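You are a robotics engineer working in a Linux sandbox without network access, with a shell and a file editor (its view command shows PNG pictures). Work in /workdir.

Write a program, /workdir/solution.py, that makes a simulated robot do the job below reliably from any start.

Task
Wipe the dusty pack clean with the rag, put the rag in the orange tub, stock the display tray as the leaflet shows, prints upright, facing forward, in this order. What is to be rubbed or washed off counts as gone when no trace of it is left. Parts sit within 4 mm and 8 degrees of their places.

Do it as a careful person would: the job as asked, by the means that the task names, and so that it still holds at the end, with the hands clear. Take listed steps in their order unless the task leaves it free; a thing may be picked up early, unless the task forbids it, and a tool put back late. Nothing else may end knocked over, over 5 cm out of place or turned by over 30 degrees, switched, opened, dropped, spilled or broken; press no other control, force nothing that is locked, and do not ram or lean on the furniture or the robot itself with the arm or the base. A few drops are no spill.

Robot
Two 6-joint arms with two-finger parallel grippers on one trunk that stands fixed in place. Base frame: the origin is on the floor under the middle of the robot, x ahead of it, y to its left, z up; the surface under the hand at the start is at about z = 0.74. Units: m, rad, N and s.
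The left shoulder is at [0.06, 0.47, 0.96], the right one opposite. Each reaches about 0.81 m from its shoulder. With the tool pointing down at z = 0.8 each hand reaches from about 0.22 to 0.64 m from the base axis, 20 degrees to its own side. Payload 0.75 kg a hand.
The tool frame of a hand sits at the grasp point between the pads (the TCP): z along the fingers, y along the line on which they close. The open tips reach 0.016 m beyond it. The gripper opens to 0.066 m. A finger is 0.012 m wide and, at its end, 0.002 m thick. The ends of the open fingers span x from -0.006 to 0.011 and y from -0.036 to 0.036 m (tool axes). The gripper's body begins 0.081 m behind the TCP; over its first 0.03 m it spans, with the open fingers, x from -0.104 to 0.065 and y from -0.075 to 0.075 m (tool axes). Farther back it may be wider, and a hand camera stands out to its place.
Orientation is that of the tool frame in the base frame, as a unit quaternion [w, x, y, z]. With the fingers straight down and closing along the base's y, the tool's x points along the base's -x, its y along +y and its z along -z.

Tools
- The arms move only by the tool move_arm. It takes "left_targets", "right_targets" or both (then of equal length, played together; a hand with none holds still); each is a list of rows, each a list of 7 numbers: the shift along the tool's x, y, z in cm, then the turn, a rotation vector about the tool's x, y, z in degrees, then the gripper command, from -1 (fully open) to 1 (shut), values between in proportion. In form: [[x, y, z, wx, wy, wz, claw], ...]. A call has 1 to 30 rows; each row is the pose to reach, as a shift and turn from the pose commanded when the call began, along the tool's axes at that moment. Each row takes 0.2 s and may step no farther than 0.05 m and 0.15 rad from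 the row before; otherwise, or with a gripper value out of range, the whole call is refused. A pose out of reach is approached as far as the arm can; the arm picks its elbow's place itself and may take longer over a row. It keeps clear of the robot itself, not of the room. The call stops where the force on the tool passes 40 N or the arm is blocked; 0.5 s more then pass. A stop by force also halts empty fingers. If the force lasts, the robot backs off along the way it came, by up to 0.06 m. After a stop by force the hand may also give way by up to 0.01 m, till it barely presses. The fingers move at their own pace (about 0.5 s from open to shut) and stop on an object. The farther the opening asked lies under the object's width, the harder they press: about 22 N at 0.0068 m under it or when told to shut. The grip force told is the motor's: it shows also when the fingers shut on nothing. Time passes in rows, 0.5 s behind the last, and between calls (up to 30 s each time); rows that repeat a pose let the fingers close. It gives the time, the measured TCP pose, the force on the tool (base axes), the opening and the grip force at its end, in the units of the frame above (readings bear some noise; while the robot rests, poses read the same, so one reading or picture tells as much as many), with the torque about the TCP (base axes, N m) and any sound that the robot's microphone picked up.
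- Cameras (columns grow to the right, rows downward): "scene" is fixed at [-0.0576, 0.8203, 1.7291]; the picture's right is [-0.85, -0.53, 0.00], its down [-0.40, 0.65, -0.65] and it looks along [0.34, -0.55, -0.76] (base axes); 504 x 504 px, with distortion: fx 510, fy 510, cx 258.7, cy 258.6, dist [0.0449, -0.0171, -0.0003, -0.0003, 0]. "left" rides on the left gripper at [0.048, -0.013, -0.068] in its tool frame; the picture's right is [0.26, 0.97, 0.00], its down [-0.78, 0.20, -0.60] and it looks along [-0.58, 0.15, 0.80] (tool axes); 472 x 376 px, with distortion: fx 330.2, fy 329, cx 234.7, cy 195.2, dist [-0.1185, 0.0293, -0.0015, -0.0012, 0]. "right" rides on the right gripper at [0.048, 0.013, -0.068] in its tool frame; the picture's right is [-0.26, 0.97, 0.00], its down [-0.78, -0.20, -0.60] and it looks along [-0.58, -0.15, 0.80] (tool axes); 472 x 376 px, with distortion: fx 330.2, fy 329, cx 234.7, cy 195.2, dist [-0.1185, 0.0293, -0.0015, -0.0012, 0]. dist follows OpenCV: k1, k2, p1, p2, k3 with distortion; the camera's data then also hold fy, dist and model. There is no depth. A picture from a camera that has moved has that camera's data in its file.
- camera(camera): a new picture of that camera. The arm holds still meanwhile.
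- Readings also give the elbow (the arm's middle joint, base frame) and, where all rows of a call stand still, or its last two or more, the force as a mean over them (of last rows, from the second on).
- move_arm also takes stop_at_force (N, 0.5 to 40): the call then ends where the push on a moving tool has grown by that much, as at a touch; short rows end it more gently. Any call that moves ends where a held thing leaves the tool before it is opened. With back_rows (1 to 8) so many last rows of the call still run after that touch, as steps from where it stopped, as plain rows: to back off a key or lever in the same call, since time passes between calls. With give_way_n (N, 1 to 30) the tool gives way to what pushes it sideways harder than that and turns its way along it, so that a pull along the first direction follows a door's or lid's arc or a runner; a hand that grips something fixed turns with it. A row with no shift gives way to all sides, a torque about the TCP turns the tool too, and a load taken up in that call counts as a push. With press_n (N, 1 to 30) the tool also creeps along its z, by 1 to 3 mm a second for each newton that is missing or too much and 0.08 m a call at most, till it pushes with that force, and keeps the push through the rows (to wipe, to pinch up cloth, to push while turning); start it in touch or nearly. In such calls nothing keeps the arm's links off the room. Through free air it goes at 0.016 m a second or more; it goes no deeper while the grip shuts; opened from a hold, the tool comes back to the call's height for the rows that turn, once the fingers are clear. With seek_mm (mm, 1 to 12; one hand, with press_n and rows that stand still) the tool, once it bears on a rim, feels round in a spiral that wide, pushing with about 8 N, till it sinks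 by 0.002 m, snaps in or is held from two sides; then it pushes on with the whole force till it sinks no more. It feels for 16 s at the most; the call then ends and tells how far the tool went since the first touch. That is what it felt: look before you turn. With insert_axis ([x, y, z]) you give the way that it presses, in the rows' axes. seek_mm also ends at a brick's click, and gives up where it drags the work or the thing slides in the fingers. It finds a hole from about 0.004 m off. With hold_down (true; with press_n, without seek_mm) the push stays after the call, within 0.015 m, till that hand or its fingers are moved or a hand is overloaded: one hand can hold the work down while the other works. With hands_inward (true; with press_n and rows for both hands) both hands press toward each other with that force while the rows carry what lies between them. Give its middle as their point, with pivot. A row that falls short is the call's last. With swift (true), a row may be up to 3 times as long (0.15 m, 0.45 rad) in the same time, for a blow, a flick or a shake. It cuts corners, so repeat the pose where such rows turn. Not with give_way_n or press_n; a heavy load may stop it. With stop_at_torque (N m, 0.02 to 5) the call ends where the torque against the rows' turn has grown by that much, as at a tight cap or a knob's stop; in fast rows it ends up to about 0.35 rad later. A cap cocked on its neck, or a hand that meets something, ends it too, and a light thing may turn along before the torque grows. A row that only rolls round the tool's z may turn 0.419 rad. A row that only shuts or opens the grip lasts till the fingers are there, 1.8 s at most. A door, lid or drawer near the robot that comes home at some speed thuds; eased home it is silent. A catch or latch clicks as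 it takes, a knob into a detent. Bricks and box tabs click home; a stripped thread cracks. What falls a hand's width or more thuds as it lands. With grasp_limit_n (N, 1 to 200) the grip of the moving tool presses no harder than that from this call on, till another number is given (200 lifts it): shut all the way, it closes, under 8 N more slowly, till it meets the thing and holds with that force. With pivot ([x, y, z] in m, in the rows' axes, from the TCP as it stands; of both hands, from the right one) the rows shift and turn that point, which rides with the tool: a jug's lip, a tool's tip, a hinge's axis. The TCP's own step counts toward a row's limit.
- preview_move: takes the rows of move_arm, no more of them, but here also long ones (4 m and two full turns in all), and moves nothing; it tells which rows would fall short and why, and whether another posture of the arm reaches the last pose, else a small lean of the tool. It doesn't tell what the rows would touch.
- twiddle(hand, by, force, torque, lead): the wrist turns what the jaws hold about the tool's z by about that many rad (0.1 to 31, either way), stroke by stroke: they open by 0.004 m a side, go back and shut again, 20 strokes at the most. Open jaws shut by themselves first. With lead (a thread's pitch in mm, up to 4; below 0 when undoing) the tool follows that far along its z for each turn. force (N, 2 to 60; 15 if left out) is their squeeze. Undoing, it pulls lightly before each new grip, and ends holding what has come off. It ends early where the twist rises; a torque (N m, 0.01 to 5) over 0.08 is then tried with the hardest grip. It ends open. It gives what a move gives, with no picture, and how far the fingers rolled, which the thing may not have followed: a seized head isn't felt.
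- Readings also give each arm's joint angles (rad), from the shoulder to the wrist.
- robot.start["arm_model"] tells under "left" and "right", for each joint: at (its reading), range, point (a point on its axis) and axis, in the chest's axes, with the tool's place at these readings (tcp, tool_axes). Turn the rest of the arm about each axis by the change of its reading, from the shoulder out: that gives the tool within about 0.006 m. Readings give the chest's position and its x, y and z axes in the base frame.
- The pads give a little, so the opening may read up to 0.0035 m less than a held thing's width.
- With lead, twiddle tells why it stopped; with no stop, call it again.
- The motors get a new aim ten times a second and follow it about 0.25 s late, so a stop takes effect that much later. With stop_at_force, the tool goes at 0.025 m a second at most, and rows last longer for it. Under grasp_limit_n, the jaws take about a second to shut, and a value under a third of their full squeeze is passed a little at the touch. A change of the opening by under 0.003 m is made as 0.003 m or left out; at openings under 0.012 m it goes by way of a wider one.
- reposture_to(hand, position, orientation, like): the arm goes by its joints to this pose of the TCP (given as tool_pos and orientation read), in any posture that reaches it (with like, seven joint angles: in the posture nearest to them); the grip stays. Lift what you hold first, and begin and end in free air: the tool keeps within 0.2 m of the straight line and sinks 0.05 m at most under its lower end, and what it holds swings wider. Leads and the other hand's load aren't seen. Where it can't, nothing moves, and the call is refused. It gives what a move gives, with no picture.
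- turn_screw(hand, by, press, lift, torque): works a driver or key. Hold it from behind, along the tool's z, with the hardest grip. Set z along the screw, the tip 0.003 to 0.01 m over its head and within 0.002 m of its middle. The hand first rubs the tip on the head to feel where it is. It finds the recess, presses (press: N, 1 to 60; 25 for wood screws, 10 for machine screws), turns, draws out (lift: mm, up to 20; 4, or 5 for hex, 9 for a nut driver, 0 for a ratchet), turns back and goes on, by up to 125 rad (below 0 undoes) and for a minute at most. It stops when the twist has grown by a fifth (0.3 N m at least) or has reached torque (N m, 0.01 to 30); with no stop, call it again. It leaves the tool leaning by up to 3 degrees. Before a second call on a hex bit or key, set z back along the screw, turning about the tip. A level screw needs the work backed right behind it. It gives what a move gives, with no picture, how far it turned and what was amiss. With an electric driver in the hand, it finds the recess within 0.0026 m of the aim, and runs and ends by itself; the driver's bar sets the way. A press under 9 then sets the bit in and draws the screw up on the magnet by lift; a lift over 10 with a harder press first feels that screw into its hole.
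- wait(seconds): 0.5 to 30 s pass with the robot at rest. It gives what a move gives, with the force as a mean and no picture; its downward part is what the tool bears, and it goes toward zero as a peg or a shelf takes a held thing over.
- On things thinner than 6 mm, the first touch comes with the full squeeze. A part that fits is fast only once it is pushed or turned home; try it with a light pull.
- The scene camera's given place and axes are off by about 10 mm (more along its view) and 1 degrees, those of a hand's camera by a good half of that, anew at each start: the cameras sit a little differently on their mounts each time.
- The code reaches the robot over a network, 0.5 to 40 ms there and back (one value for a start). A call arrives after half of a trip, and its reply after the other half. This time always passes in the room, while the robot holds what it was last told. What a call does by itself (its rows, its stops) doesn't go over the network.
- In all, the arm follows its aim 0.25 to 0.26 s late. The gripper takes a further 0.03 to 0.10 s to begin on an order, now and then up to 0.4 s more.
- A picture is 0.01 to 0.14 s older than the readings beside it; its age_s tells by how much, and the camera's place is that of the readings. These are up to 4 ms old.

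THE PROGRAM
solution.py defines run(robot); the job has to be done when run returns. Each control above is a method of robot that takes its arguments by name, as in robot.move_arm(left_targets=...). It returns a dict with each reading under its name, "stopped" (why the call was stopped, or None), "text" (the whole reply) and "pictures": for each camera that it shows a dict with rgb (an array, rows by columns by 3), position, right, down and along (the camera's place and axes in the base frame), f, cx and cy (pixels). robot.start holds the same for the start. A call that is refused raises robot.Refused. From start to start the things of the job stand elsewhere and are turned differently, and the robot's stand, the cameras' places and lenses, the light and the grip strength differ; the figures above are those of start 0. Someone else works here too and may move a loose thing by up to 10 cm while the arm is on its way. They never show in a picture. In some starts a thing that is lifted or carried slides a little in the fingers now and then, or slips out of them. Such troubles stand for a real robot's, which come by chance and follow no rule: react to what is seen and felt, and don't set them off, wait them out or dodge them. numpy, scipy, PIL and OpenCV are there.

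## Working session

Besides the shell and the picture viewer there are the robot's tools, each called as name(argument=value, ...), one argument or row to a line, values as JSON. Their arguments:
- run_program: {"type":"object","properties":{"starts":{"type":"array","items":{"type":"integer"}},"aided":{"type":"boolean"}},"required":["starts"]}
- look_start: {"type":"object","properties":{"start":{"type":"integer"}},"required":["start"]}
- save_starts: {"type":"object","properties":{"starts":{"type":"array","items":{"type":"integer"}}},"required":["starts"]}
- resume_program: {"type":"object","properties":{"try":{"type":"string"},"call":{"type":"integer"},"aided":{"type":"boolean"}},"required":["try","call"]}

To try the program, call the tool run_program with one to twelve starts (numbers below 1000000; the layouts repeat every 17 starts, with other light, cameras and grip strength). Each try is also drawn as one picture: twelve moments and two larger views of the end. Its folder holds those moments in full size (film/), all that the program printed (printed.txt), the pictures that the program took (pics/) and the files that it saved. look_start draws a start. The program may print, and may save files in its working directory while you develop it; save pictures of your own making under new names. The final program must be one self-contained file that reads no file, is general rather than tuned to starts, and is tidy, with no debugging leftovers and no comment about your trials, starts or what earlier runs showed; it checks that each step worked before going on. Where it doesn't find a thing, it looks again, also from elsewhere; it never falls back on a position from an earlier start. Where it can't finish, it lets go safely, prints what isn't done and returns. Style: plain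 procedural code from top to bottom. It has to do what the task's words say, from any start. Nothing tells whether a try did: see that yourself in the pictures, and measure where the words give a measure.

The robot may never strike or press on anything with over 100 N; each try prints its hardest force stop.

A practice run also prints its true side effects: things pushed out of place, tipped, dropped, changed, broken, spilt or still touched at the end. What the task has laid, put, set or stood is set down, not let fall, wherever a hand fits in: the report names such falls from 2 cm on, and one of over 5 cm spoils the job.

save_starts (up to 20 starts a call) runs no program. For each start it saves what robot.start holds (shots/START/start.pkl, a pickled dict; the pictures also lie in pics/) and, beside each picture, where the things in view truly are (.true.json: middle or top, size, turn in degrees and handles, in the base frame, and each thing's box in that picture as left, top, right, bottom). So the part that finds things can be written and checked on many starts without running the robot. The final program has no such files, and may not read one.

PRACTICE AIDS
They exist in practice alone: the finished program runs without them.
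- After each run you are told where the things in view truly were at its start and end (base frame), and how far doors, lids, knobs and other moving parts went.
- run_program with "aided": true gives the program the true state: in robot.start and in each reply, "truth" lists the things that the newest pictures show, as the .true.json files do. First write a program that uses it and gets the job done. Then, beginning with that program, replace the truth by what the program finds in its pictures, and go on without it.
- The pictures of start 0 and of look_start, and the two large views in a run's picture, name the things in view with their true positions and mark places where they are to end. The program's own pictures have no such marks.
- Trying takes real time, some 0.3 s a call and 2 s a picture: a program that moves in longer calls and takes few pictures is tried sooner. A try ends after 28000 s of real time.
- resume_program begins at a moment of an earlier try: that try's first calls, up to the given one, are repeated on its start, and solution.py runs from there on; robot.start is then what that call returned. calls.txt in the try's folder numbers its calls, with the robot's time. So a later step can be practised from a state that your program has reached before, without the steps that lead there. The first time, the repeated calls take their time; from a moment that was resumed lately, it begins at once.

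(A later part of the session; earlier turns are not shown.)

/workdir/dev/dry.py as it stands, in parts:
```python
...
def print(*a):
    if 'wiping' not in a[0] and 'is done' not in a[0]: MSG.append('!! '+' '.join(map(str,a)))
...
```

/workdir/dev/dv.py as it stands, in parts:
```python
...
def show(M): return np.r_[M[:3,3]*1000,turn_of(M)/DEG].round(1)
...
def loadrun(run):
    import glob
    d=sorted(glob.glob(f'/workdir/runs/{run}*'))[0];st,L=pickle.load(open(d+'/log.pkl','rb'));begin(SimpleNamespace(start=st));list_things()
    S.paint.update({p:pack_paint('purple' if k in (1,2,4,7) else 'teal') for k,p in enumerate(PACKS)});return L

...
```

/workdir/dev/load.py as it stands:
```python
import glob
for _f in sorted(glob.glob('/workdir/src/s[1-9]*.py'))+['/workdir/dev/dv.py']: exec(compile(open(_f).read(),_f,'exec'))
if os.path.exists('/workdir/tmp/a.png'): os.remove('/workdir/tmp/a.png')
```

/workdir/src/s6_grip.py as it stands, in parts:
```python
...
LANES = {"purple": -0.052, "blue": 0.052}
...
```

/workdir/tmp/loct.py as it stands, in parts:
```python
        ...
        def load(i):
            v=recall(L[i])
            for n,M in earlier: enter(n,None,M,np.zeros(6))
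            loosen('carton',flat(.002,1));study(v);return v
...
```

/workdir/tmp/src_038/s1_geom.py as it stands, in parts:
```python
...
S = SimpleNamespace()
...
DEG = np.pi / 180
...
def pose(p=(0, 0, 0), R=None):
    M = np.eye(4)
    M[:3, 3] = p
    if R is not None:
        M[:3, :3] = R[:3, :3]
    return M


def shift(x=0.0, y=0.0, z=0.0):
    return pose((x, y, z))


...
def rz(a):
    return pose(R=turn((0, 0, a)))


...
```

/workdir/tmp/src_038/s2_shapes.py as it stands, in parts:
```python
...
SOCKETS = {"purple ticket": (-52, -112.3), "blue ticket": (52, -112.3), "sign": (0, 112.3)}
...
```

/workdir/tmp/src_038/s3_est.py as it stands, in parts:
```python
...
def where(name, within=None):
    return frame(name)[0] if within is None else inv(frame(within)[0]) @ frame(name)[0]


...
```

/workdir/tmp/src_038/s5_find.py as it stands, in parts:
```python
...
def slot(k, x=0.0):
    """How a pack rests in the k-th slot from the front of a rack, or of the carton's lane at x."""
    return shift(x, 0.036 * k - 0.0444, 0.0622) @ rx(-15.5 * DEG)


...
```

run_program(
  starts=[75,79,83,84,81,73,76,78],
  aided=true,
)

```text
start 75: the program ran to its end; ended at 1188 s after 605 calls; force stops 0; side effects: none; picture: runs/039_start75/film.png
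truly, at the start (base frame, m): rag middle [0.382, 0.112, 0.752], its own corners [[0.468, 0.166, 0.747], [0.409, 0.109, 0.743], [0.325, 0.022, 0.743], [0.338, 0.169, 0.743]], 50% lying open; dusty pack middle [0.562, 0.153, 0.804], turned -96.0 degrees; display tray middle [0.47, -0.111, 0.767], turned -90.0 degrees; purple rack middle [0.628, -0.508, 0.767], turned -103.0 degrees; new sweet cracker pack middle [0.608, 0.249, 0.804], turned -96.0 degrees; new sweet cracker pack middle [0.644, 0.245, 0.804], turned -96.0 degrees; new sweet cracker pack middle [0.669, 0.142, 0.804], turned -96.0 degrees; purple price ticket middle [0.397, -0.286, 0.785], turned -90.0 degrees; blue rack middle [0.553, -0.356, 0.767], turned -100.0 degrees; new salted cracker pack middle [0.572, 0.253, 0.804], turned -96.0 degrees; new salted cracker pack middle [0.598, 0.149, 0.804], turned -96.0 degrees; new salted cracker pack middle [0.634, 0.146, 0.804], turned -96.0 degrees; new salted cracker pack middle [0.68, 0.242, 0.804], turned -96.0 degrees; blue price ticket middle [0.397, -0.366, 0.785], turned -90.0 degrees; red sign middle [0.399, -0.476, 0.83], turned -90.0 degrees; teal tray middle [0.502, 0.78, 0.757], turned -90.0 degrees
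truly, at the end (base frame, m): rag middle [0.382, 0.112, 0.752], its own corners [[0.468, 0.166, 0.747], [0.409, 0.109, 0.743], [0.325, 0.022, 0.743], [0.338, 0.169, 0.743]], 50% lying open; dusty pack middle [0.534, -0.06, 0.807], turned -91.0 degrees; display tray middle [0.47, -0.11, 0.767], turned -91.0 degrees; purple rack middle [0.471, -0.058, 0.77], turned -91.0 degrees; new sweet cracker pack middle [0.498, -0.059, 0.807], turned -91.0 degrees; new sweet cracker pack middle [0.462, -0.058, 0.807], turned -91.0 degrees; new sweet cracker pack middle [0.426, -0.057, 0.807], turned -91.0 degrees; purple price ticket middle [0.36, -0.056, 0.805], turned -91.0 degrees; blue rack middle [0.47, -0.162, 0.77], turned -91.0 degrees; new salted cracker pack middle [0.425, -0.162, 0.807], turned -91.0 degrees; new salted cracker pack middle [0.533, -0.163, 0.807], turned -91.0 degrees; new salted cracker pack middle [0.497, -0.162, 0.807], turned -91.0 degrees; new salted cracker pack middle [0.461, -0.162, 0.807], turned -91.0 degrees; blue price ticket middle [0.358, -0.16, 0.805], turned -91.0 degrees; red sign middle [0.582, -0.112, 0.85], turned -91.0 degrees; ticket block middle [0.397, -0.387, 0.757], turned -89.0 degrees
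n35 pushed purple rack 0.08 serves False
n151 The job is done.
pa2.2 ra0.1 pa2.1 pa2.1 pa2.1 ti1.5 ra0.9 pa2.2 pa2.0 pa2.1 pa2.0 ti1.4 si0.8

start 79: the program ran to its end; ended at 547 s after 274 calls; force stops 0; side effects: ct rack sweet on the floor; picture: runs/039_start79/film.png
truly, at the start (base frame, m): rag middle [0.382, 0.212, 0.752], its own corners [[0.468, 0.266, 0.747], [0.409, 0.209, 0.743], [0.325, 0.122, 0.743], [0.338, 0.269, 0.743]], 50% lying open; dusty pack middle [0.565, 0.222, 0.804], turned -85.0 degrees; tub top [0.414, 0.431, 0.744], turned -93.0 degrees; display tray middle [0.56, -0.012, 0.767], turned -90.0 degrees; purple rack middle [0.637, -0.413, 0.767], turned -27.0 degrees; new sweet cracker pack middle [0.593, 0.325, 0.804], turned -85.0 degrees; new sweet cracker pack middle [0.629, 0.327, 0.804], turned -85.0 degrees; new sweet cracker pack middle [0.673, 0.231, 0.804], turned -85.0 degrees; purple price ticket middle [0.38, -0.226, 0.785], turned -80.0 degrees; blue rack middle [0.659, -0.233, 0.767], turned -102.0 degrees; new salted cracker pack middle [0.557, 0.322, 0.804], turned -85.0 degrees; new salted cracker pack middle [0.601, 0.225, 0.804], turned -85.0 degrees; new salted cracker pack middle [0.637, 0.228, 0.804], turned -85.0 degrees; new salted cracker pack middle [0.665, 0.33, 0.804], turned -85.0 degrees; blue price ticket middle [0.394, -0.304, 0.785], turned -80.0 degrees; red sign middle [0.415, -0.412, 0.83], turned -80.0 degrees
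truly, at the end (base frame, m): rag middle [0.382, 0.212, 0.752], its own corners [[0.468, 0.266, 0.747], [0.409, 0.209, 0.743], [0.325, 0.122, 0.743], [0.338, 0.269, 0.743]], 50% lying open; dusty pack middle [0.565, 0.222, 0.804], turned -85.0 degrees; tub top [0.414, 0.431, 0.744], turned -93.0 degrees; display tray middle [0.509, 0.011, 0.767], turned -125.0 degrees; new sweet cracker pack middle [0.593, 0.325, 0.804], turned -85.0 degrees; new sweet cracker pack middle [0.629, 0.327, 0.804], turned -85.0 degrees; new sweet cracker pack middle [0.673, 0.231, 0.804], turned -85.0 degrees; purple price ticket middle [0.38, -0.226, 0.785], turned -80.0 degrees; blue rack middle [0.659, -0.233, 0.767], turned -102.0 degrees; new salted cracker pack middle [0.557, 0.322, 0.804], turned -85.0 degrees; new salted cracker pack middle [0.601, 0.225, 0.804], turned -85.0 degrees; new salted cracker pack middle [0.637, 0.228, 0.804], turned -85.0 degrees; new salted cracker pack middle [0.665, 0.33, 0.804], turned -85.0 degrees; blue price ticket middle [0.394, -0.304, 0.785], turned -80.0 degrees; red sign middle [0.411, -0.414, 0.83], turned -80.0 degrees; orange tub middle [0.414, 0.431, 0.76], turned -93.0 degrees
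n38 pushed purple rack 0.17 serves False
n58 set_rack: Trouble: the right hand has no way to hold the purple rack
n90 set_rack: Trouble: the purple rack is nowhere to be seen
n98 set_rack: Trouble: the purple rack is nowhere to be seen
n106 set_rack: Trouble: the purple rack is nowhere to be seen
n114 set_rack: Trouble: the purple rack is nowhere to be seen
n114 Not done: set the purple rack, set the blue rack, stock purple pack 1, stock purple pack 2, stock purple pack 3, stock purple pack 4, stock blue pack 1, stock blue pack 2, stock blue pack 3, put the carton back, stock blue pack 4, plug in the sign, put the tray back, plug in the purple ticket, plug in the blue ticket
pa? pa? pa? pa? ti? ra? pa? pa? pa? pa? ti? si?

start 83: the program ran to its end; ended at 1234 s after 633 calls; force stops 0; side effects: none; picture: runs/039_start83/film.png
truly, at the start (base frame, m): rag middle [0.382, 0.062, 0.752], its own corners [[0.468, 0.116, 0.747], [0.409, 0.059, 0.743], [0.325, -0.028, 0.743], [0.338, 0.119, 0.743]], 50% lying open; dusty pack middle [0.559, 0.105, 0.804], turned -91.0 degrees; tub top [0.407, 0.267, 0.744], turned -86.0 degrees; display tray middle [0.56, -0.18, 0.767], turned -91.0 degrees; purple rack middle [0.68, -0.495, 0.767], turned 95.0 degrees; new sweet cracker pack middle [0.596, 0.204, 0.804], turned -91.0 degrees; new sweet cracker pack middle [0.632, 0.204, 0.804], turned -91.0 degrees; new sweet cracker pack middle [0.667, 0.104, 0.804], turned -91.0 degrees; purple price ticket middle [0.357, -0.372, 0.785], turned -70.0 degrees; blue rack middle [0.572, -0.37, 0.767], turned -90.0 degrees; new salted cracker pack middle [0.56, 0.205, 0.804], turned -91.0 degrees; new salted cracker pack middle [0.595, 0.104, 0.804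], turned -91.0 degrees; new salted cracker pack middle [0.631, 0.104, 0.804], turned -91.0 degrees; new salted cracker pack middle [0.668, 0.204, 0.804], turned -91.0 degrees; blue price ticket middle [0.384, -0.447, 0.785], turned -70.0 degrees; red sign middle [0.423, -0.55, 0.83], turned -70.0 degrees
truly, at the end (base frame, m): rag middle [0.382, 0.062, 0.752], its own corners [[0.468, 0.116, 0.747], [0.409, 0.059, 0.743], [0.325, -0.028, 0.743], [0.338, 0.119, 0.743]], 50% lying open; dusty pack middle [0.618, -0.134, 0.807], turned -109.0 degrees; tub top [0.407, 0.267, 0.744], turned -86.0 degrees; display tray middle [0.54, -0.161, 0.767], turned -109.0 degrees; purple rack middle [0.559, -0.113, 0.77], turned -109.0 degrees; new sweet cracker pack middle [0.584, -0.122, 0.807], turned -109.0 degrees; new sweet cracker pack middle [0.55, -0.11, 0.807], turned -109.0 degrees; new sweet cracker pack middle [0.516, -0.098, 0.807], turned -109.0 degrees; purple price ticket middle [0.452, -0.074, 0.805], turned -109.0 degrees; blue rack middle [0.523, -0.211, 0.77], turned -109.0 degrees; new salted cracker pack middle [0.481, -0.196, 0.807], turned -109.0 degrees; new salted cracker pack middle [0.582, -0.233, 0.807], turned -109.0 degrees; new salted cracker pack middle [0.548, -0.221, 0.807], turned -109.0 degrees; new salted cracker pack middle [0.515, -0.208, 0.807], turned -109.0 degrees; blue price ticket middle [0.418, -0.173, 0.805], turned -110.0 degrees; red sign middle [0.646, -0.198, 0.85], turned -109.0 degrees
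n37 pushed purple rack 0.07 serves False
n155 The job is done.
pa2.6(+1+1+2/-0/73) ra2.4 pa2.5(+1+1+2/-0/73) pa2.4 pa2.3 ti1.9 ra0.8 pa2.0 pa3.2(+2-0+2/-0/73) pa3.0(+2-1+2/-0/73) pa2.1 ti1.4 si0.8

start 84: the program ran to its end; ended at 1184 s after 643 calls; force stops 0; side effects: none; picture: runs/039_start84/film.png
truly, at the start (base frame, m): rag middle [0.382, 0.212, 0.752], its own corners [[0.468, 0.266, 0.747], [0.409, 0.209, 0.743], [0.325, 0.122, 0.743], [0.338, 0.269, 0.743]], 50% lying open; dusty pack middle [0.571, 0.188, 0.804], turned -86.0 degrees; tub top [0.398, 0.392, 0.744], turned -86.0 degrees; display tray middle [0.522, 0.0, 0.767], turned -90.0 degrees; purple rack middle [0.698, -0.391, 0.767], turned 166.0 degrees; new sweet cracker pack middle [0.6, 0.29, 0.804], turned -86.0 degrees; new sweet cracker pack middle [0.636, 0.292, 0.804], turned -86.0 degrees; new sweet cracker pack middle [0.679, 0.195, 0.804], turned -86.0 degrees; purple price ticket middle [0.394, -0.197, 0.785], turned -100.0 degrees; blue rack middle [0.597, -0.204, 0.767], turned -76.0 degrees; new salted cracker pack middle [0.564, 0.287, 0.804], turned -86.0 degrees; new salted cracker pack middle [0.607, 0.19, 0.804], turned -86.0 degrees; new salted cracker pack middle [0.643, 0.193, 0.804], turned -86.0 degrees; new salted cracker pack middle [0.672, 0.295, 0.804], turned -86.0 degrees; blue price ticket middle [0.38, -0.276, 0.785], turned -100.0 degrees; red sign middle [0.362, -0.384, 0.83], turned -100.0 degrees
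truly, at the end (base frame, m): rag middle [0.382, 0.212, 0.752], its own corners [[0.468, 0.266, 0.747], [0.409, 0.209, 0.743], [0.325, 0.122, 0.743], [0.338, 0.269, 0.743]], 50% lying open; dusty pack middle [0.587, 0.045, 0.807], turned -93.0 degrees; tub top [0.398, 0.392, 0.744], turned -86.0 degrees; display tray middle [0.521, -0.004, 0.767], turned -93.0 degrees; purple rack middle [0.524, 0.049, 0.77], turned -93.0 degrees; new sweet cracker pack middle [0.551, 0.047, 0.807], turned -93.0 degrees; new sweet cracker pack middle [0.515, 0.048, 0.807], turned -93.0 degrees; new sweet cracker pack middle [0.479, 0.05, 0.807], turned -93.0 degrees; purple price ticket middle [0.412, 0.054, 0.805], turned -93.0 degrees; blue rack middle [0.519, -0.057, 0.77], turned -93.0 degrees; new salted cracker pack middle [0.474, -0.053, 0.807], turned -93.0 degrees; new salted cracker pack middle [0.581, -0.06, 0.807], turned -93.0 degrees; new salted cracker pack middle [0.546, -0.058, 0.807], turned -93.0 degrees; new salted cracker pack middle [0.51, -0.055, 0.807], turned -93.0 degrees; blue price ticket middle [0.407, -0.05, 0.805], turned -93.0 degrees; red sign middle [0.63, -0.009, 0.85], turned -93.0 degrees
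n35 no push the right hand has no way to hold the purple rack
n158 The job is done.
pa2.1 ra1.1 pa2.1 pa2.1 pa2.1 ti0.8 ra1.3 pa2.1 pa2.3 pa2.1 pa2.1 ti1.1 si3.3(-1-3+1/-0/3)

start 81: the program ran to its end; ended at 1127 s after 571 calls; force stops 0; side effects: none; picture: runs/039_start81/film.png
truly, at the start (base frame, m): rag middle [0.332, 0.112, 0.752], its own corners [[0.418, 0.166, 0.747], [0.359, 0.109, 0.743], [0.275, 0.022, 0.743], [0.288, 0.169, 0.743]], 50% lying open; dusty pack middle [0.514, 0.148, 0.804], turned -93.0 degrees; tub top [0.35, 0.269, 0.744], turned -89.0 degrees; display tray middle [0.439, -0.092, 0.767], turned -90.0 degrees; purple rack middle [0.606, -0.473, 0.767], turned 118.0 degrees; new sweet cracker pack middle [0.555, 0.246, 0.804], turned -93.0 degrees; new sweet cracker pack middle [0.591, 0.244, 0.804], turned -93.0 degrees; new sweet cracker pack middle [0.621, 0.142, 0.804], turned -93.0 degrees; purple price ticket middle [0.337, -0.298, 0.785], turned -76.0 degrees; blue rack middle [0.55, -0.295, 0.767], turned -95.0 degrees; new salted cracker pack middle [0.519, 0.248, 0.804], turned -93.0 degrees; new salted cracker pack middle [0.549, 0.146, 0.804], turned -93.0 degrees; new salted cracker pack middle [0.585, 0.144, 0.804], turned -93.0 degrees; new salted cracker pack middle [0.627, 0.242, 0.804], turned -93.0 degrees; blue price ticket middle [0.357, -0.376, 0.785], turned -76.0 degrees; red sign middle [0.387, -0.482, 0.83], turned -76.0 degrees
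truly, at the end (base frame, m): rag middle [0.332, 0.112, 0.752], its own corners [[0.418, 0.166, 0.747], [0.359, 0.109, 0.743], [0.275, 0.022, 0.743], [0.288, 0.169, 0.743]], 50% lying open; dusty pack middle [0.507, -0.04, 0.807], turned -90.0 degrees; tub top [0.35, 0.269, 0.744], turned -89.0 degrees; display tray middle [0.444, -0.091, 0.767], turned -91.0 degrees; purple rack middle [0.444, -0.039, 0.77], turned -90.0 degrees; new sweet cracker pack middle [0.471, -0.04, 0.807], turned -90.0 degrees; new sweet cracker pack middle [0.435, -0.039, 0.807], turned -90.0 degrees; new sweet cracker pack middle [0.399, -0.039, 0.807], turned -90.0 degrees; purple price ticket middle [0.333, -0.038, 0.805], turned -91.0 degrees; blue rack middle [0.443, -0.144, 0.77], turned -90.0 degrees; new salted cracker pack middle [0.398, -0.144, 0.807], turned -90.0 degrees; new salted cracker pack middle [0.506, -0.145, 0.807], turned -90.0 degrees; new salted cracker pack middle [0.47, -0.144, 0.807], turned -90.0 degrees; new salted cracker pack middle [0.434, -0.145, 0.807], turned -90.0 degrees; blue price ticket middle [0.332, -0.142, 0.805], turned -91.0 degrees; red sign middle [0.556, -0.092, 0.85], turned -90.0 degrees
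n31 pushed purple rack 0.18 serves False
n145 The job is done.
pa2.5(-0-1+2/1/73) ra0.9 pa2.6(+1-1+2/1/73) pa2.5(+0-2+2/1/73) pa2.6(+1-2+2/1/73) ti1.2 ra1.0 pa2.8(+2-1+2/1/73) pa2.3 pa2.2 pa3.0(+2-1+2/1/73) ti1.7 si1.2

start 73: the program ran to its end; ended at 1252 s after 637 calls; force stops 0; side effects: none; picture: runs/039_start73/film.png
truly, at the start (base frame, m): rag middle [0.382, 0.212, 0.752], its own corners [[0.468, 0.266, 0.747], [0.409, 0.209, 0.743], [0.325, 0.122, 0.743], [0.338, 0.269, 0.743]], 50% lying open; dusty pack middle [0.551, 0.223, 0.804], turned -90.0 degrees; tub top [0.402, 0.399, 0.744], turned -99.0 degrees; display tray middle [0.517, 0.011, 0.767], turned -82.0 degrees; purple rack middle [0.593, -0.416, 0.767], turned 168.0 degrees; new sweet cracker pack middle [0.588, 0.322, 0.804], turned -90.0 degrees; new sweet cracker pack middle [0.624, 0.322, 0.804], turned -90.0 degrees; new sweet cracker pack middle [0.659, 0.222, 0.804], turned -90.0 degrees; purple price ticket middle [0.354, -0.227, 0.785], turned -78.0 degrees; blue rack middle [0.604, -0.222, 0.767], turned -98.0 degrees; new salted cracker pack middle [0.552, 0.323, 0.804], turned -90.0 degrees; new salted cracker pack middle [0.587, 0.222, 0.804], turned -90.0 degrees; new salted cracker pack middle [0.623, 0.222, 0.804], turned -90.0 degrees; new salted cracker pack middle [0.66, 0.322, 0.804], turned -90.0 degrees; blue price ticket middle [0.371, -0.305, 0.785], turned -78.0 degrees; red sign middle [0.397, -0.412, 0.83], turned -78.0 degrees
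truly, at the end (base frame, m): rag middle [0.382, 0.212, 0.752], its own corners [[0.468, 0.266, 0.747], [0.409, 0.209, 0.743], [0.325, 0.122, 0.743], [0.338, 0.269, 0.743]], 50% lying open; dusty pack middle [0.578, 0.063, 0.807], turned -86.0 degrees; tub top [0.402, 0.399, 0.744], turned -99.0 degrees; display tray middle [0.52, 0.007, 0.767], turned -85.0 degrees; purple rack middle [0.515, 0.059, 0.77], turned -86.0 degrees; new sweet cracker pack middle [0.542, 0.06, 0.807], turned -86.0 degrees; new sweet cracker pack middle [0.506, 0.059, 0.807], turned -86.0 degrees; new sweet cracker pack middle [0.47, 0.055, 0.807], turned -86.0 degrees; purple price ticket middle [0.404, 0.05, 0.805], turned -86.0 degrees; blue rack middle [0.523, -0.045, 0.77], turned -85.0 degrees; new salted cracker pack middle [0.478, -0.048, 0.807], turned -85.0 degrees; new salted cracker pack middle [0.586, -0.04, 0.807], turned -85.0 degrees; new salted cracker pack middle [0.55, -0.043, 0.807], turned -85.0 degrees; new salted cracker pack middle [0.514, -0.045, 0.807], turned -85.0 degrees; blue price ticket middle [0.413, -0.054, 0.805], turned -86.0 degrees; red sign middle [0.635, 0.016, 0.85], turned -85.0 degrees
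n35 pushed blue rack 0.11 serves False
n158 The job is done.
pa2.5(+1-1+2/-1/73) ra0.5 pa2.5(+1-1+2/-1/73) pa2.5 pa2.4 ti1.3 ra1.5 pa3.1(-1-2+2/-0/73) pa2.8(+1-2+2/-0/73) pa2.9(+0-2+2/-0/73) pa3.0(-1-2+2/-0/73) ti1.0 si3.3(+1+3+1/-0/3)

start 76: the program ran to its end; ended at 1224 s after 639 calls; force stops 0; side effects: none; picture: runs/039_start76/film.png
truly, at the start (base frame, m): rag middle [0.332, 0.112, 0.752], its own corners [[0.418, 0.166, 0.747], [0.359, 0.109, 0.743], [0.275, 0.022, 0.743], [0.288, 0.169, 0.743]], 50% lying open; dusty pack middle [0.52, 0.106, 0.804], turned -86.0 degrees; tub top [0.354, 0.311, 0.744], turned -100.0 degrees; display tray middle [0.504, -0.098, 0.767], turned -98.0 degrees; purple rack middle [0.566, -0.537, 0.767], turned -49.0 degrees; new sweet cracker pack middle [0.549, 0.208, 0.804], turned -86.0 degrees; new sweet cracker pack middle [0.585, 0.21, 0.804], turned -86.0 degrees; new sweet cracker pack middle [0.628, 0.113, 0.804], turned -86.0 degrees; purple price ticket middle [0.348, -0.325, 0.785], turned -103.0 degrees; blue rack middle [0.555, -0.351, 0.767], turned -87.0 degrees; new salted cracker pack middle [0.513, 0.205, 0.804], turned -86.0 degrees; new salted cracker pack middle [0.556, 0.108, 0.804], turned -86.0 degrees; new salted cracker pack middle [0.592, 0.111, 0.804], turned -86.0 degrees; new salted cracker pack middle [0.621, 0.213, 0.804], turned -86.0 degrees; blue price ticket middle [0.329, -0.403, 0.785], turned -103.0 degrees; red sign middle [0.306, -0.511, 0.83], turned -103.0 degrees
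truly, at the end (base frame, m): rag middle [0.332, 0.112, 0.752], its own corners [[0.418, 0.166, 0.747], [0.359, 0.109, 0.743], [0.275, 0.022, 0.743], [0.288, 0.169, 0.743]], 50% lying open; dusty pack middle [0.571, -0.056, 0.807], turned -99.0 degrees; display tray middle [0.503, -0.098, 0.767], turned -98.0 degrees; purple rack middle [0.509, -0.047, 0.77], turned -99.0 degrees; new sweet cracker pack middle [0.536, -0.052, 0.807], turned -99.0 degrees; new sweet cracker pack middle [0.5, -0.046, 0.807], turned -99.0 degrees; new sweet cracker pack middle [0.464, -0.041, 0.807], turned -99.0 degrees; purple price ticket middle [0.4, -0.031, 0.805], turned -98.0 degrees; blue rack middle [0.495, -0.149, 0.77], turned -98.0 degrees; new salted cracker pack middle [0.451, -0.143, 0.807], turned -98.0 degrees; new salted cracker pack middle [0.557, -0.159, 0.807], turned -98.0 degrees; new salted cracker pack middle [0.522, -0.154, 0.807], turned -98.0 degrees; new salted cracker pack middle [0.486, -0.148, 0.807], turned -98.0 degrees; blue price ticket middle [0.385, -0.134, 0.805], turned -98.0 degrees; red sign middle [0.614, -0.114, 0.85], turned -98.0 degrees; ticket block middle [0.331, -0.426, 0.757], turned -102.0 degrees
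n98 stock_pack: Dropped: left
n113 stock_pack: Dropped: left
n156 The job is done.
pa3.1(+1-2+2/-1/73) ra1.3 pa3.0(+2-1+2/-1/73) pa2.8(+1-2+2/-1/73) pa3.1(+1-2+2/-1/73) ti1.2 ra0.9 pa2.2 pa2.7(+1-2+2/0/73) pa2.4 pa2.5 ti0.8 si0.8

start 78: the program ran to its end; ended at 1079 s after 564 calls; force stops 0; side effects: none; picture: runs/039_start78/film.png
truly, at the start (base frame, m): rag middle [0.282, 0.062, 0.752], its own corners [[0.368, 0.116, 0.747], [0.309, 0.059, 0.743], [0.225, -0.028, 0.743], [0.238, 0.119, 0.743]], 50% lying open; dusty pack middle [0.468, 0.065, 0.804], turned -83.0 degrees; tub top [0.306, 0.241, 0.744], turned -86.0 degrees; display tray middle [0.462, -0.147, 0.767], turned -96.0 degrees; purple rack middle [0.595, -0.592, 0.767], turned 110.0 degrees; new sweet cracker pack middle [0.491, 0.168, 0.804], turned -83.0 degrees; new sweet cracker pack middle [0.527, 0.173, 0.804], turned -83.0 degrees; new sweet cracker pack middle [0.575, 0.078, 0.804], turned -83.0 degrees; purple price ticket middle [0.248, -0.37, 0.785], turned -80.0 degrees; blue rack middle [0.434, -0.399, 0.767], turned -91.0 degrees; new salted cracker pack middle [0.455, 0.164, 0.804], turned -83.0 degrees; new salted cracker pack middle [0.504, 0.069, 0.804], turned -83.0 degrees; new salted cracker pack middle [0.539, 0.074, 0.804], turned -83.0 degrees; new salted cracker pack middle [0.563, 0.178, 0.804], turned -83.0 degrees; blue price ticket middle [0.263, -0.449, 0.785], turned -80.0 degrees; red sign middle [0.285, -0.557, 0.83], turned -80.0 degrees
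truly, at the end (base frame, m): rag middle [0.282, 0.062, 0.752], its own corners [[0.368, 0.116, 0.747], [0.309, 0.059, 0.743], [0.225, -0.028, 0.743], [0.238, 0.119, 0.743]], 50% lying open; dusty pack middle [0.533, -0.104, 0.807], turned -97.0 degrees; tub top [0.306, 0.241, 0.744], turned -86.0 degrees; display tray middle [0.465, -0.147, 0.767], turned -96.0 degrees; purple rack middle [0.471, -0.096, 0.77], turned -97.0 degrees; new sweet cracker pack middle [0.497, -0.1, 0.807], turned -97.0 degrees; new sweet cracker pack middle [0.461, -0.096, 0.807], turned -97.0 degrees; new sweet cracker pack middle [0.426, -0.092, 0.807], turned -97.0 degrees; purple price ticket middle [0.36, -0.083, 0.805], turned -96.0 degrees; blue rack middle [0.46, -0.199, 0.77], turned -96.0 degrees; new salted cracker pack middle [0.416, -0.195, 0.807], turned -96.0 degrees; new salted cracker pack middle [0.523, -0.207, 0.807], turned -96.0 degrees; new salted cracker pack middle [0.487, -0.202, 0.807], turned -96.0 degrees; new salted cracker pack middle [0.451, -0.198, 0.807], turned -96.0 degrees; blue price ticket middle [0.349, -0.187, 0.805], turned -97.0 degrees; red sign middle [0.577, -0.159, 0.85], turned -96.0 degrees
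n31 pushed purple rack 0.18 serves False
n141 The job is done.
pa3.0(+2-0+2/-1/73) ra0.9 pa2.9(+2-1+2/-1/73) pa2.8(+2-1+2/-1/73) pa2.4 ti1.5 ra0.5 pa2.3 pa2.6(+2+0+2/-0/73) pa2.0 pa2.0 ti1.3 si0.8
```

```bash
cd /workdir && grep -v -E "front|rests" runs/039_start79/notes.txt | head -20 | cut -c1-200; cat > tmp/fin2.py <<'E'
exec(open('/workdir/dev/load.py').read())
P=lambda t:pose(t.get('centre',t.get('top')))@rz(t['yaw']*DEG)
seats=[shift(x,0,.003)@slot(k) for x in LANES.values() for k in range(4)]+[shift(x,0,.0302) for x in LANES.values()]+[shift(x/1000,y/1000,.0345+(.075 if n=='sign' else .03)) for n,(x,y) in SOCKETS.items()]
for pre in sys.argv[1:]:
  D={};sg=[]
  for d in sorted(glob.glob('/workdir/runs/'+pre+'*')):
    if 'job is done' not in open(d+'/printed.txt').read(): continue
    L=loadrun(d.split('/')[-1]);T={}
    for e in L[-14:]:
        A=e['reply'].get('truth',[]);tr=[t for t in A if t['name']=='display tray']
        if not tr: continue
        I=inv(P(tr[0])@shift(z=-.0272))
        for t in A:
            if any(w in t['name'] for w in('pack','rack','sign','price')):
                M=I@P(t);k=int(np.argmin([norm(M[:3,3]-s[:3,3]) for s in seats]));v=(M[:3,3]-seats[k][:3,3])*1000
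                if norm(v)<6: T.setdefault(k,[]).append([*v,t.get('tilt',0)])
    for k,v in T.items():
        v=np.mean(v[-3:],0);D.setdefault('pack' if k<8 else 'rack' if k<10 else 'ticket' if k<12 else 'sign',[]).append(v)
        if k==12: sg.append(f"{d[-4:]}:{v[0]:+.1f},{v[1]:+.1f},{v[2]:+.1f}/{v[3]:.0f}")
  for k,v in D.items(): v=np.array(v);print(pre,k,len(v),'mean',v.mean(0).round(2),'sd',v.std(0).round(2),'max',norm(v[:,:2],axis=1).max().round(1))
  print(*sg)
E
python tmp/fin2.py 038 039
```

```text
[106s r110 n31 c61] purple {'0': -2.0, '1': 2.0, '2': 2.0, '3': -2.0, '4': 1.82, '5': -1.67, '6': -1.83, '7': 1.83} | op 66.0 66.0
[122s r123 n34 c72] slide tray 9.0 [ 115.6  -66.5   49.6  120.4 -120.4  -13.7] [-20.2 -49.9   0.   -0.    0.  -36. ] | op 66.0 9.0
[140s r139 n35 c78] slid [-0.9 -2.8  0.  -0.   0.   0.7] | op 66.0 66.0
[154s r151 n37 c85] slide purple rack 53.0 [-20.9 -53.   53.5   1.8 139.9   4.9] [142.5  92.6   0.    0.    0.    0. ] | op 66.0 53.0
[173s r168 n38 c91] slid [0.3 2.4 0.  0.  0.  0.4] | op 66.0 64.0
[173s r168 n38 c91] !! pushed purple rack 0.17 serves False | op 66.0 64.0
[201s r190 n41 c104] slide purple rack 50.6 [-31.2 -51.5  46.6 159.8   2.6  74.5] [-35.6 -18.2   0.    0.    0.    0. ] | op 66.0 50.6
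[218s r203 n42 c111] slid [-1.1  2.2  0.   0.   0.   0.9] | op 66.0 63.6
[251s r233 n45 c125] rack turned [-186.8 -101.     0.     0.     0.   -60. ] | op 66.0 53.9
[300s r286 n58 c151] !! set_rack: Trouble: the right hand has no way to hold the purple rack | op 66.0 54.3
[438s r432 n90 c218] !! set_rack: Trouble: the purple rack is nowhere to be seen | op 66.0 66.0
[473s r460 n98 c236] !! set_rack: Trouble: the purple rack is nowhere to be seen | op 66.0 66.0
[508s r486 n106 c254] !! set_rack: Trouble: the purple rack is nowhere to be seen | op 66.0 66.0
[543s r512 n114 c272] !! set_rack: Trouble: the purple rack is nowhere to be seen | op 66.0 66.0
[547s r515 n114 c273] !! Not done: set the purple rack, set the blue rack, stock purple pack 1, stock purple pack 2, stock purple pack 3, stock purple pack 4, stock blue pack 1, stock blue pack 2, sto
[547s r515 n114 c274] final pa? pa? pa? pa? ti? ra? pa? pa? pa? pa? ti? si? | op 66.0 66.0
[547s r515 n114 c274] end cpu 42 | op 66.0 66.0
038 pack 96 mean [-0.79  0.84  2.   73.  ] sd [1.   0.75 0.   0.  ] max 4.1
038 rack 24 mean [-0.54  1.53  0.    0.  ] sd [0.5  0.66 0.   0.  ] max 3.3
038 sign 12 mean [0.32 0.58 0.7  0.58] sd [0.72 1.07 0.   1.11] max 3.0
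038 ticket 24 mean [-0.66  0.38  0.7   0.33] sd [0.57 0.5  0.   0.68] max 2.0
7015:+1.0,+2.8,+0.7/3 7022:+0.5,-0.1,+0.7/0 7023:+1.1,-0.1,+0.7/0 7026:+1.8,-0.0,+0.7/0 7027:-1.0,-0.3,+0.7/0 7028:-0.3,-0.3,+0.7/0 7031:+0.2,+0.3,+0.7/0 7032:+0.6,+1.2,+0.7/1 7033:+0.0,+0.7,+0.7/0 7035:-0.5,-0.1,+0.7/0 7036:+0.5,-0.0,+0.7/0 7037:-0.0,+2.8,+0.7/3
039 pack 56 mean [ 0.64 -0.68  2.   73.  ] sd [0.78 0.93 0.   0.  ] max 2.4
039 rack 14 mean [0.23 0.04 0.   0.  ] sd [0.56 0.95 0.   0.  ] max 2.4
039 sign 7 mean [ 0.17 -0.09  0.7   0.86] sd [0.45 1.68 0.   1.36] max 3.2
039 ticket 14 mean [-0.27  0.85  0.74  0.04] sd [0.55 0.31 0.13 0.13] max 1.5
rt73:+1.1,+3.0,+0.7/3 rt75:-0.3,-0.3,+0.7/0 rt76:+0.1,-0.2,+0.7/0 rt78:+0.2,+0.3,+0.7/0 rt81:-0.3,-0.3,+0.7/0 rt83:+0.5,-0.0,+0.7/0 rt84:-0.1,-3.2,+0.7/3
```

View /workdir/runs/039_start79/film.png

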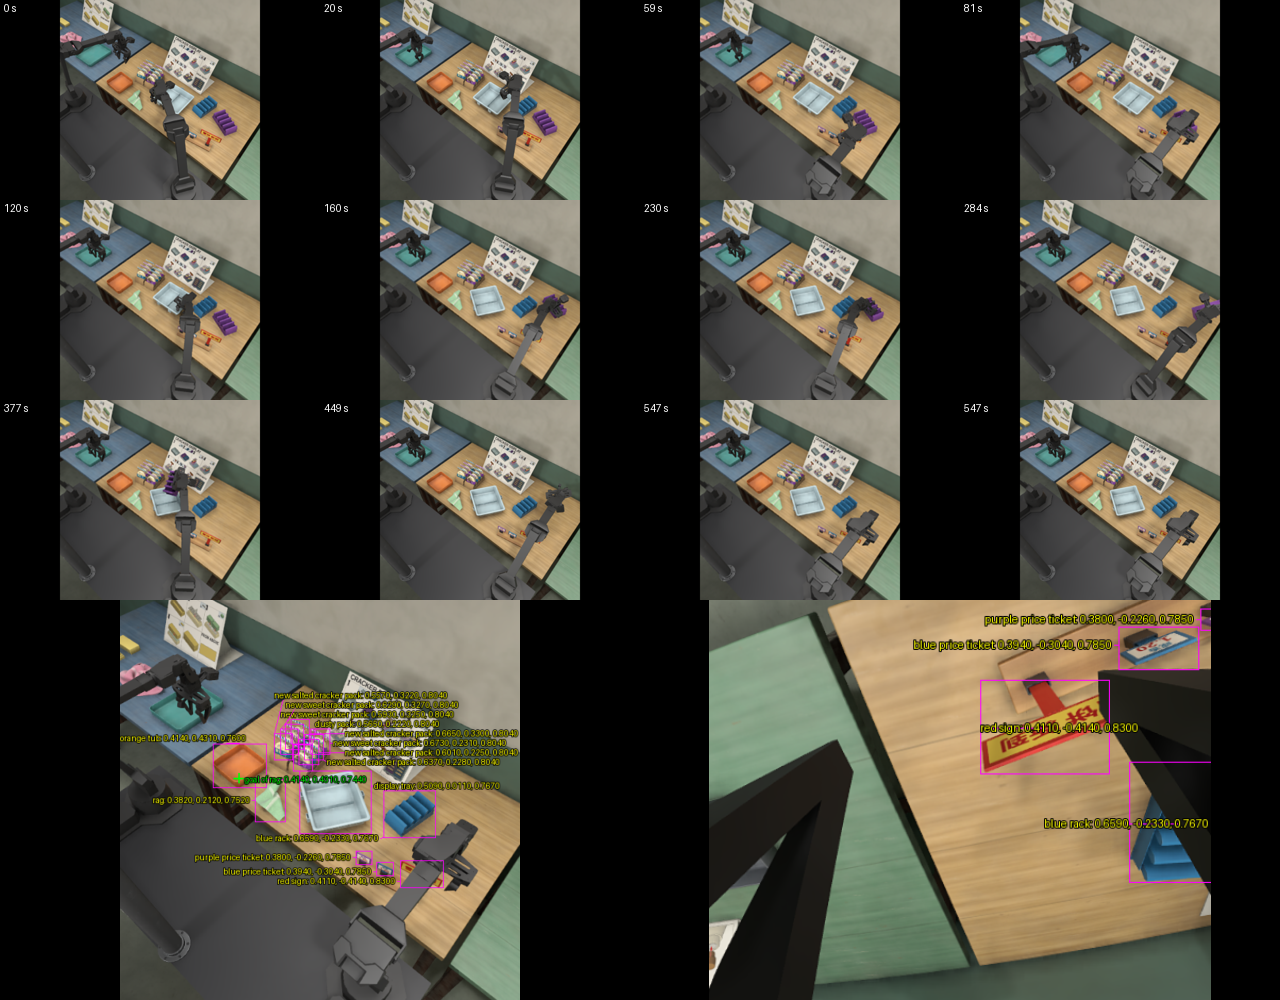

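```bash
cd /workdir && sed -n 108,130p runs/039_start79/calls.txt | cut -c1-160; cat > tmp/q.py <<'E'
exec(open('/workdir/dev/load.py').read())
L=loadrun('039_start79')
for i in range(41,50):
    e=L[i];r=e['reply'];S.x,S.P=e['mem'][0],e['mem'][1]
    for k,f in e['mem'][2].items(): vars(S.things[k]).update({**f,'form':S.things[k].form})
    t=[t for t in r.get('truth',[]) if t['name']=='purple rack']
    print(i,e['tag'],round(r['t']),r['right_opening'],r['right_grip_force'],r['right_force'],S.things['purple rack'].parent,show(where('right','purple rack')),[(t['centre'],t['yaw'],t.get('tilt')) for t in t])
E
python tmp/q.py; python tmp/ov.py 039_start79 3 0.9 "[42,43,44,45,46,47]"; ls -la tmp/*.png | tail -3; cat tmp/ov.py
```

```text
108 212.7 s move_arm
109 213.4 s move_arm
110 217.9 s move_arm
111 217.9 s camera
112 224.8 s move_arm
113 228.2 s move_arm
114 228.2 s camera
115 229.8 s move_arm
116 229.8 s camera
117 231.1 s move_arm
118 231.8 s move_arm
119 233.1 s move_arm
120 234.8 s move_arm
121 234.8 s camera
122 239.9 s move_arm
123 243.0 s move_arm
124 249.5 s move_arm
125 251.4 s move_arm
126 255.4 s move_arm
127 255.4 s camera
128 256.7 s move_arm
129 256.7 s camera
130 261.1 s move_arm
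41 look<check 218 0.0636 0.1 [-3.9, 0.7, -0.9] None [-523.5  106.1  227.2   36.2 -175.6    1.4] [([0.767, -0.394, 0.767], -26.0, 0)]
42 pick_rack<turn_rack 228 0.0636 0.1 [-3.1, -1.6, 0.2] None [-523.3  109.7  227.    35.7 -175.7    1.4] [([0.767, -0.394, 0.767], -26.0, 0)]
43 close_on<pick_rack 230 0.0636 0.1 [-4.7, -0.5, 1.8] None [-523.4  109.7  227.    35.8 -175.7    1.4] [([0.767, -0.394, 0.767], -26.0, 0)]
44 pick_rack<turn_rack 235 0.0506 18.8 [2.1, 0.6, -3.0] right [-15.  -15.3  42.6 159.4   2.5  73.9] [([0.764, -0.396, 0.836], -26.0, 0)]
45 look<check 255 0.0539 0.1 [2.8, -0.1, -1.9] None [-347.9 -188.1  227.1  119.5 -134.4    1.8] [([0.477, -0.425, 0.93], -148.0, 51)]
46 look<find 257 0.0541 0.0 [1.5, 0.2, -1.2] None [-347.9 -188.1  227.1  119.5 -134.4    1.8] [([0.477, -0.425, 0.93], -148.0, 51)]
47 look<find 261 0.0541 0.1 [-4.7, 0.1, -2.2] None [ 408.   352.8  227.1 -137.4 -114.5   -0.3] [([0.658, -0.391, 0.922], 88.0, 48)]
48 look<find 268 0.0541 0.0 [1.7, -0.2, -0.5] None [-438.8 -470.3  227.1  132.3 -122.     1.8] [([0.688, -0.594, 0.934], -75.0, 42)]
49 find<check 268 0.0541 0.0 [1.7, -0.2, -0.5] None [ -44.4 -171.   224.1  124.  -130.3    1.8] [([0.688, -0.594, 0.934], -75.0, 42)]
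-rw-r--r-- 1 agent agent 3422880 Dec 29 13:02 tmp/m0.png
-rw-r--r-- 1 agent agent 2998642 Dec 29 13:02 tmp/m1.png
-rw-r--r-- 1 agent agent 1619942 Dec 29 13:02 tmp/s0.png
exec(open('/workdir/dev/load.py').read())
L=loadrun(sys.argv[1]);cols,sc=int(sys.argv[2]),float(sys.argv[3]);sel=eval(sys.argv[4]) if len(sys.argv)>4 else range(len(L));ims=[]
for i in sel:
    if i>=len(L): continue
    v=recall(L[i]);im=overlay(v,[n for n in family_of_all() if S.things[n].form.outlined and n!='leaflet'],max(sc,1))
    if sc<1: im=cv2.resize(im,None,fx=sc,fy=sc,interpolation=cv2.INTER_AREA)
    ims.append(label(im[:int(376*sc),:int(472*sc)].copy(),f"{i%len(L)} {v.camera[0]} {L[i]['tag'][:22]}"))
sheet(ims,'tmp/a.png',cols)
```

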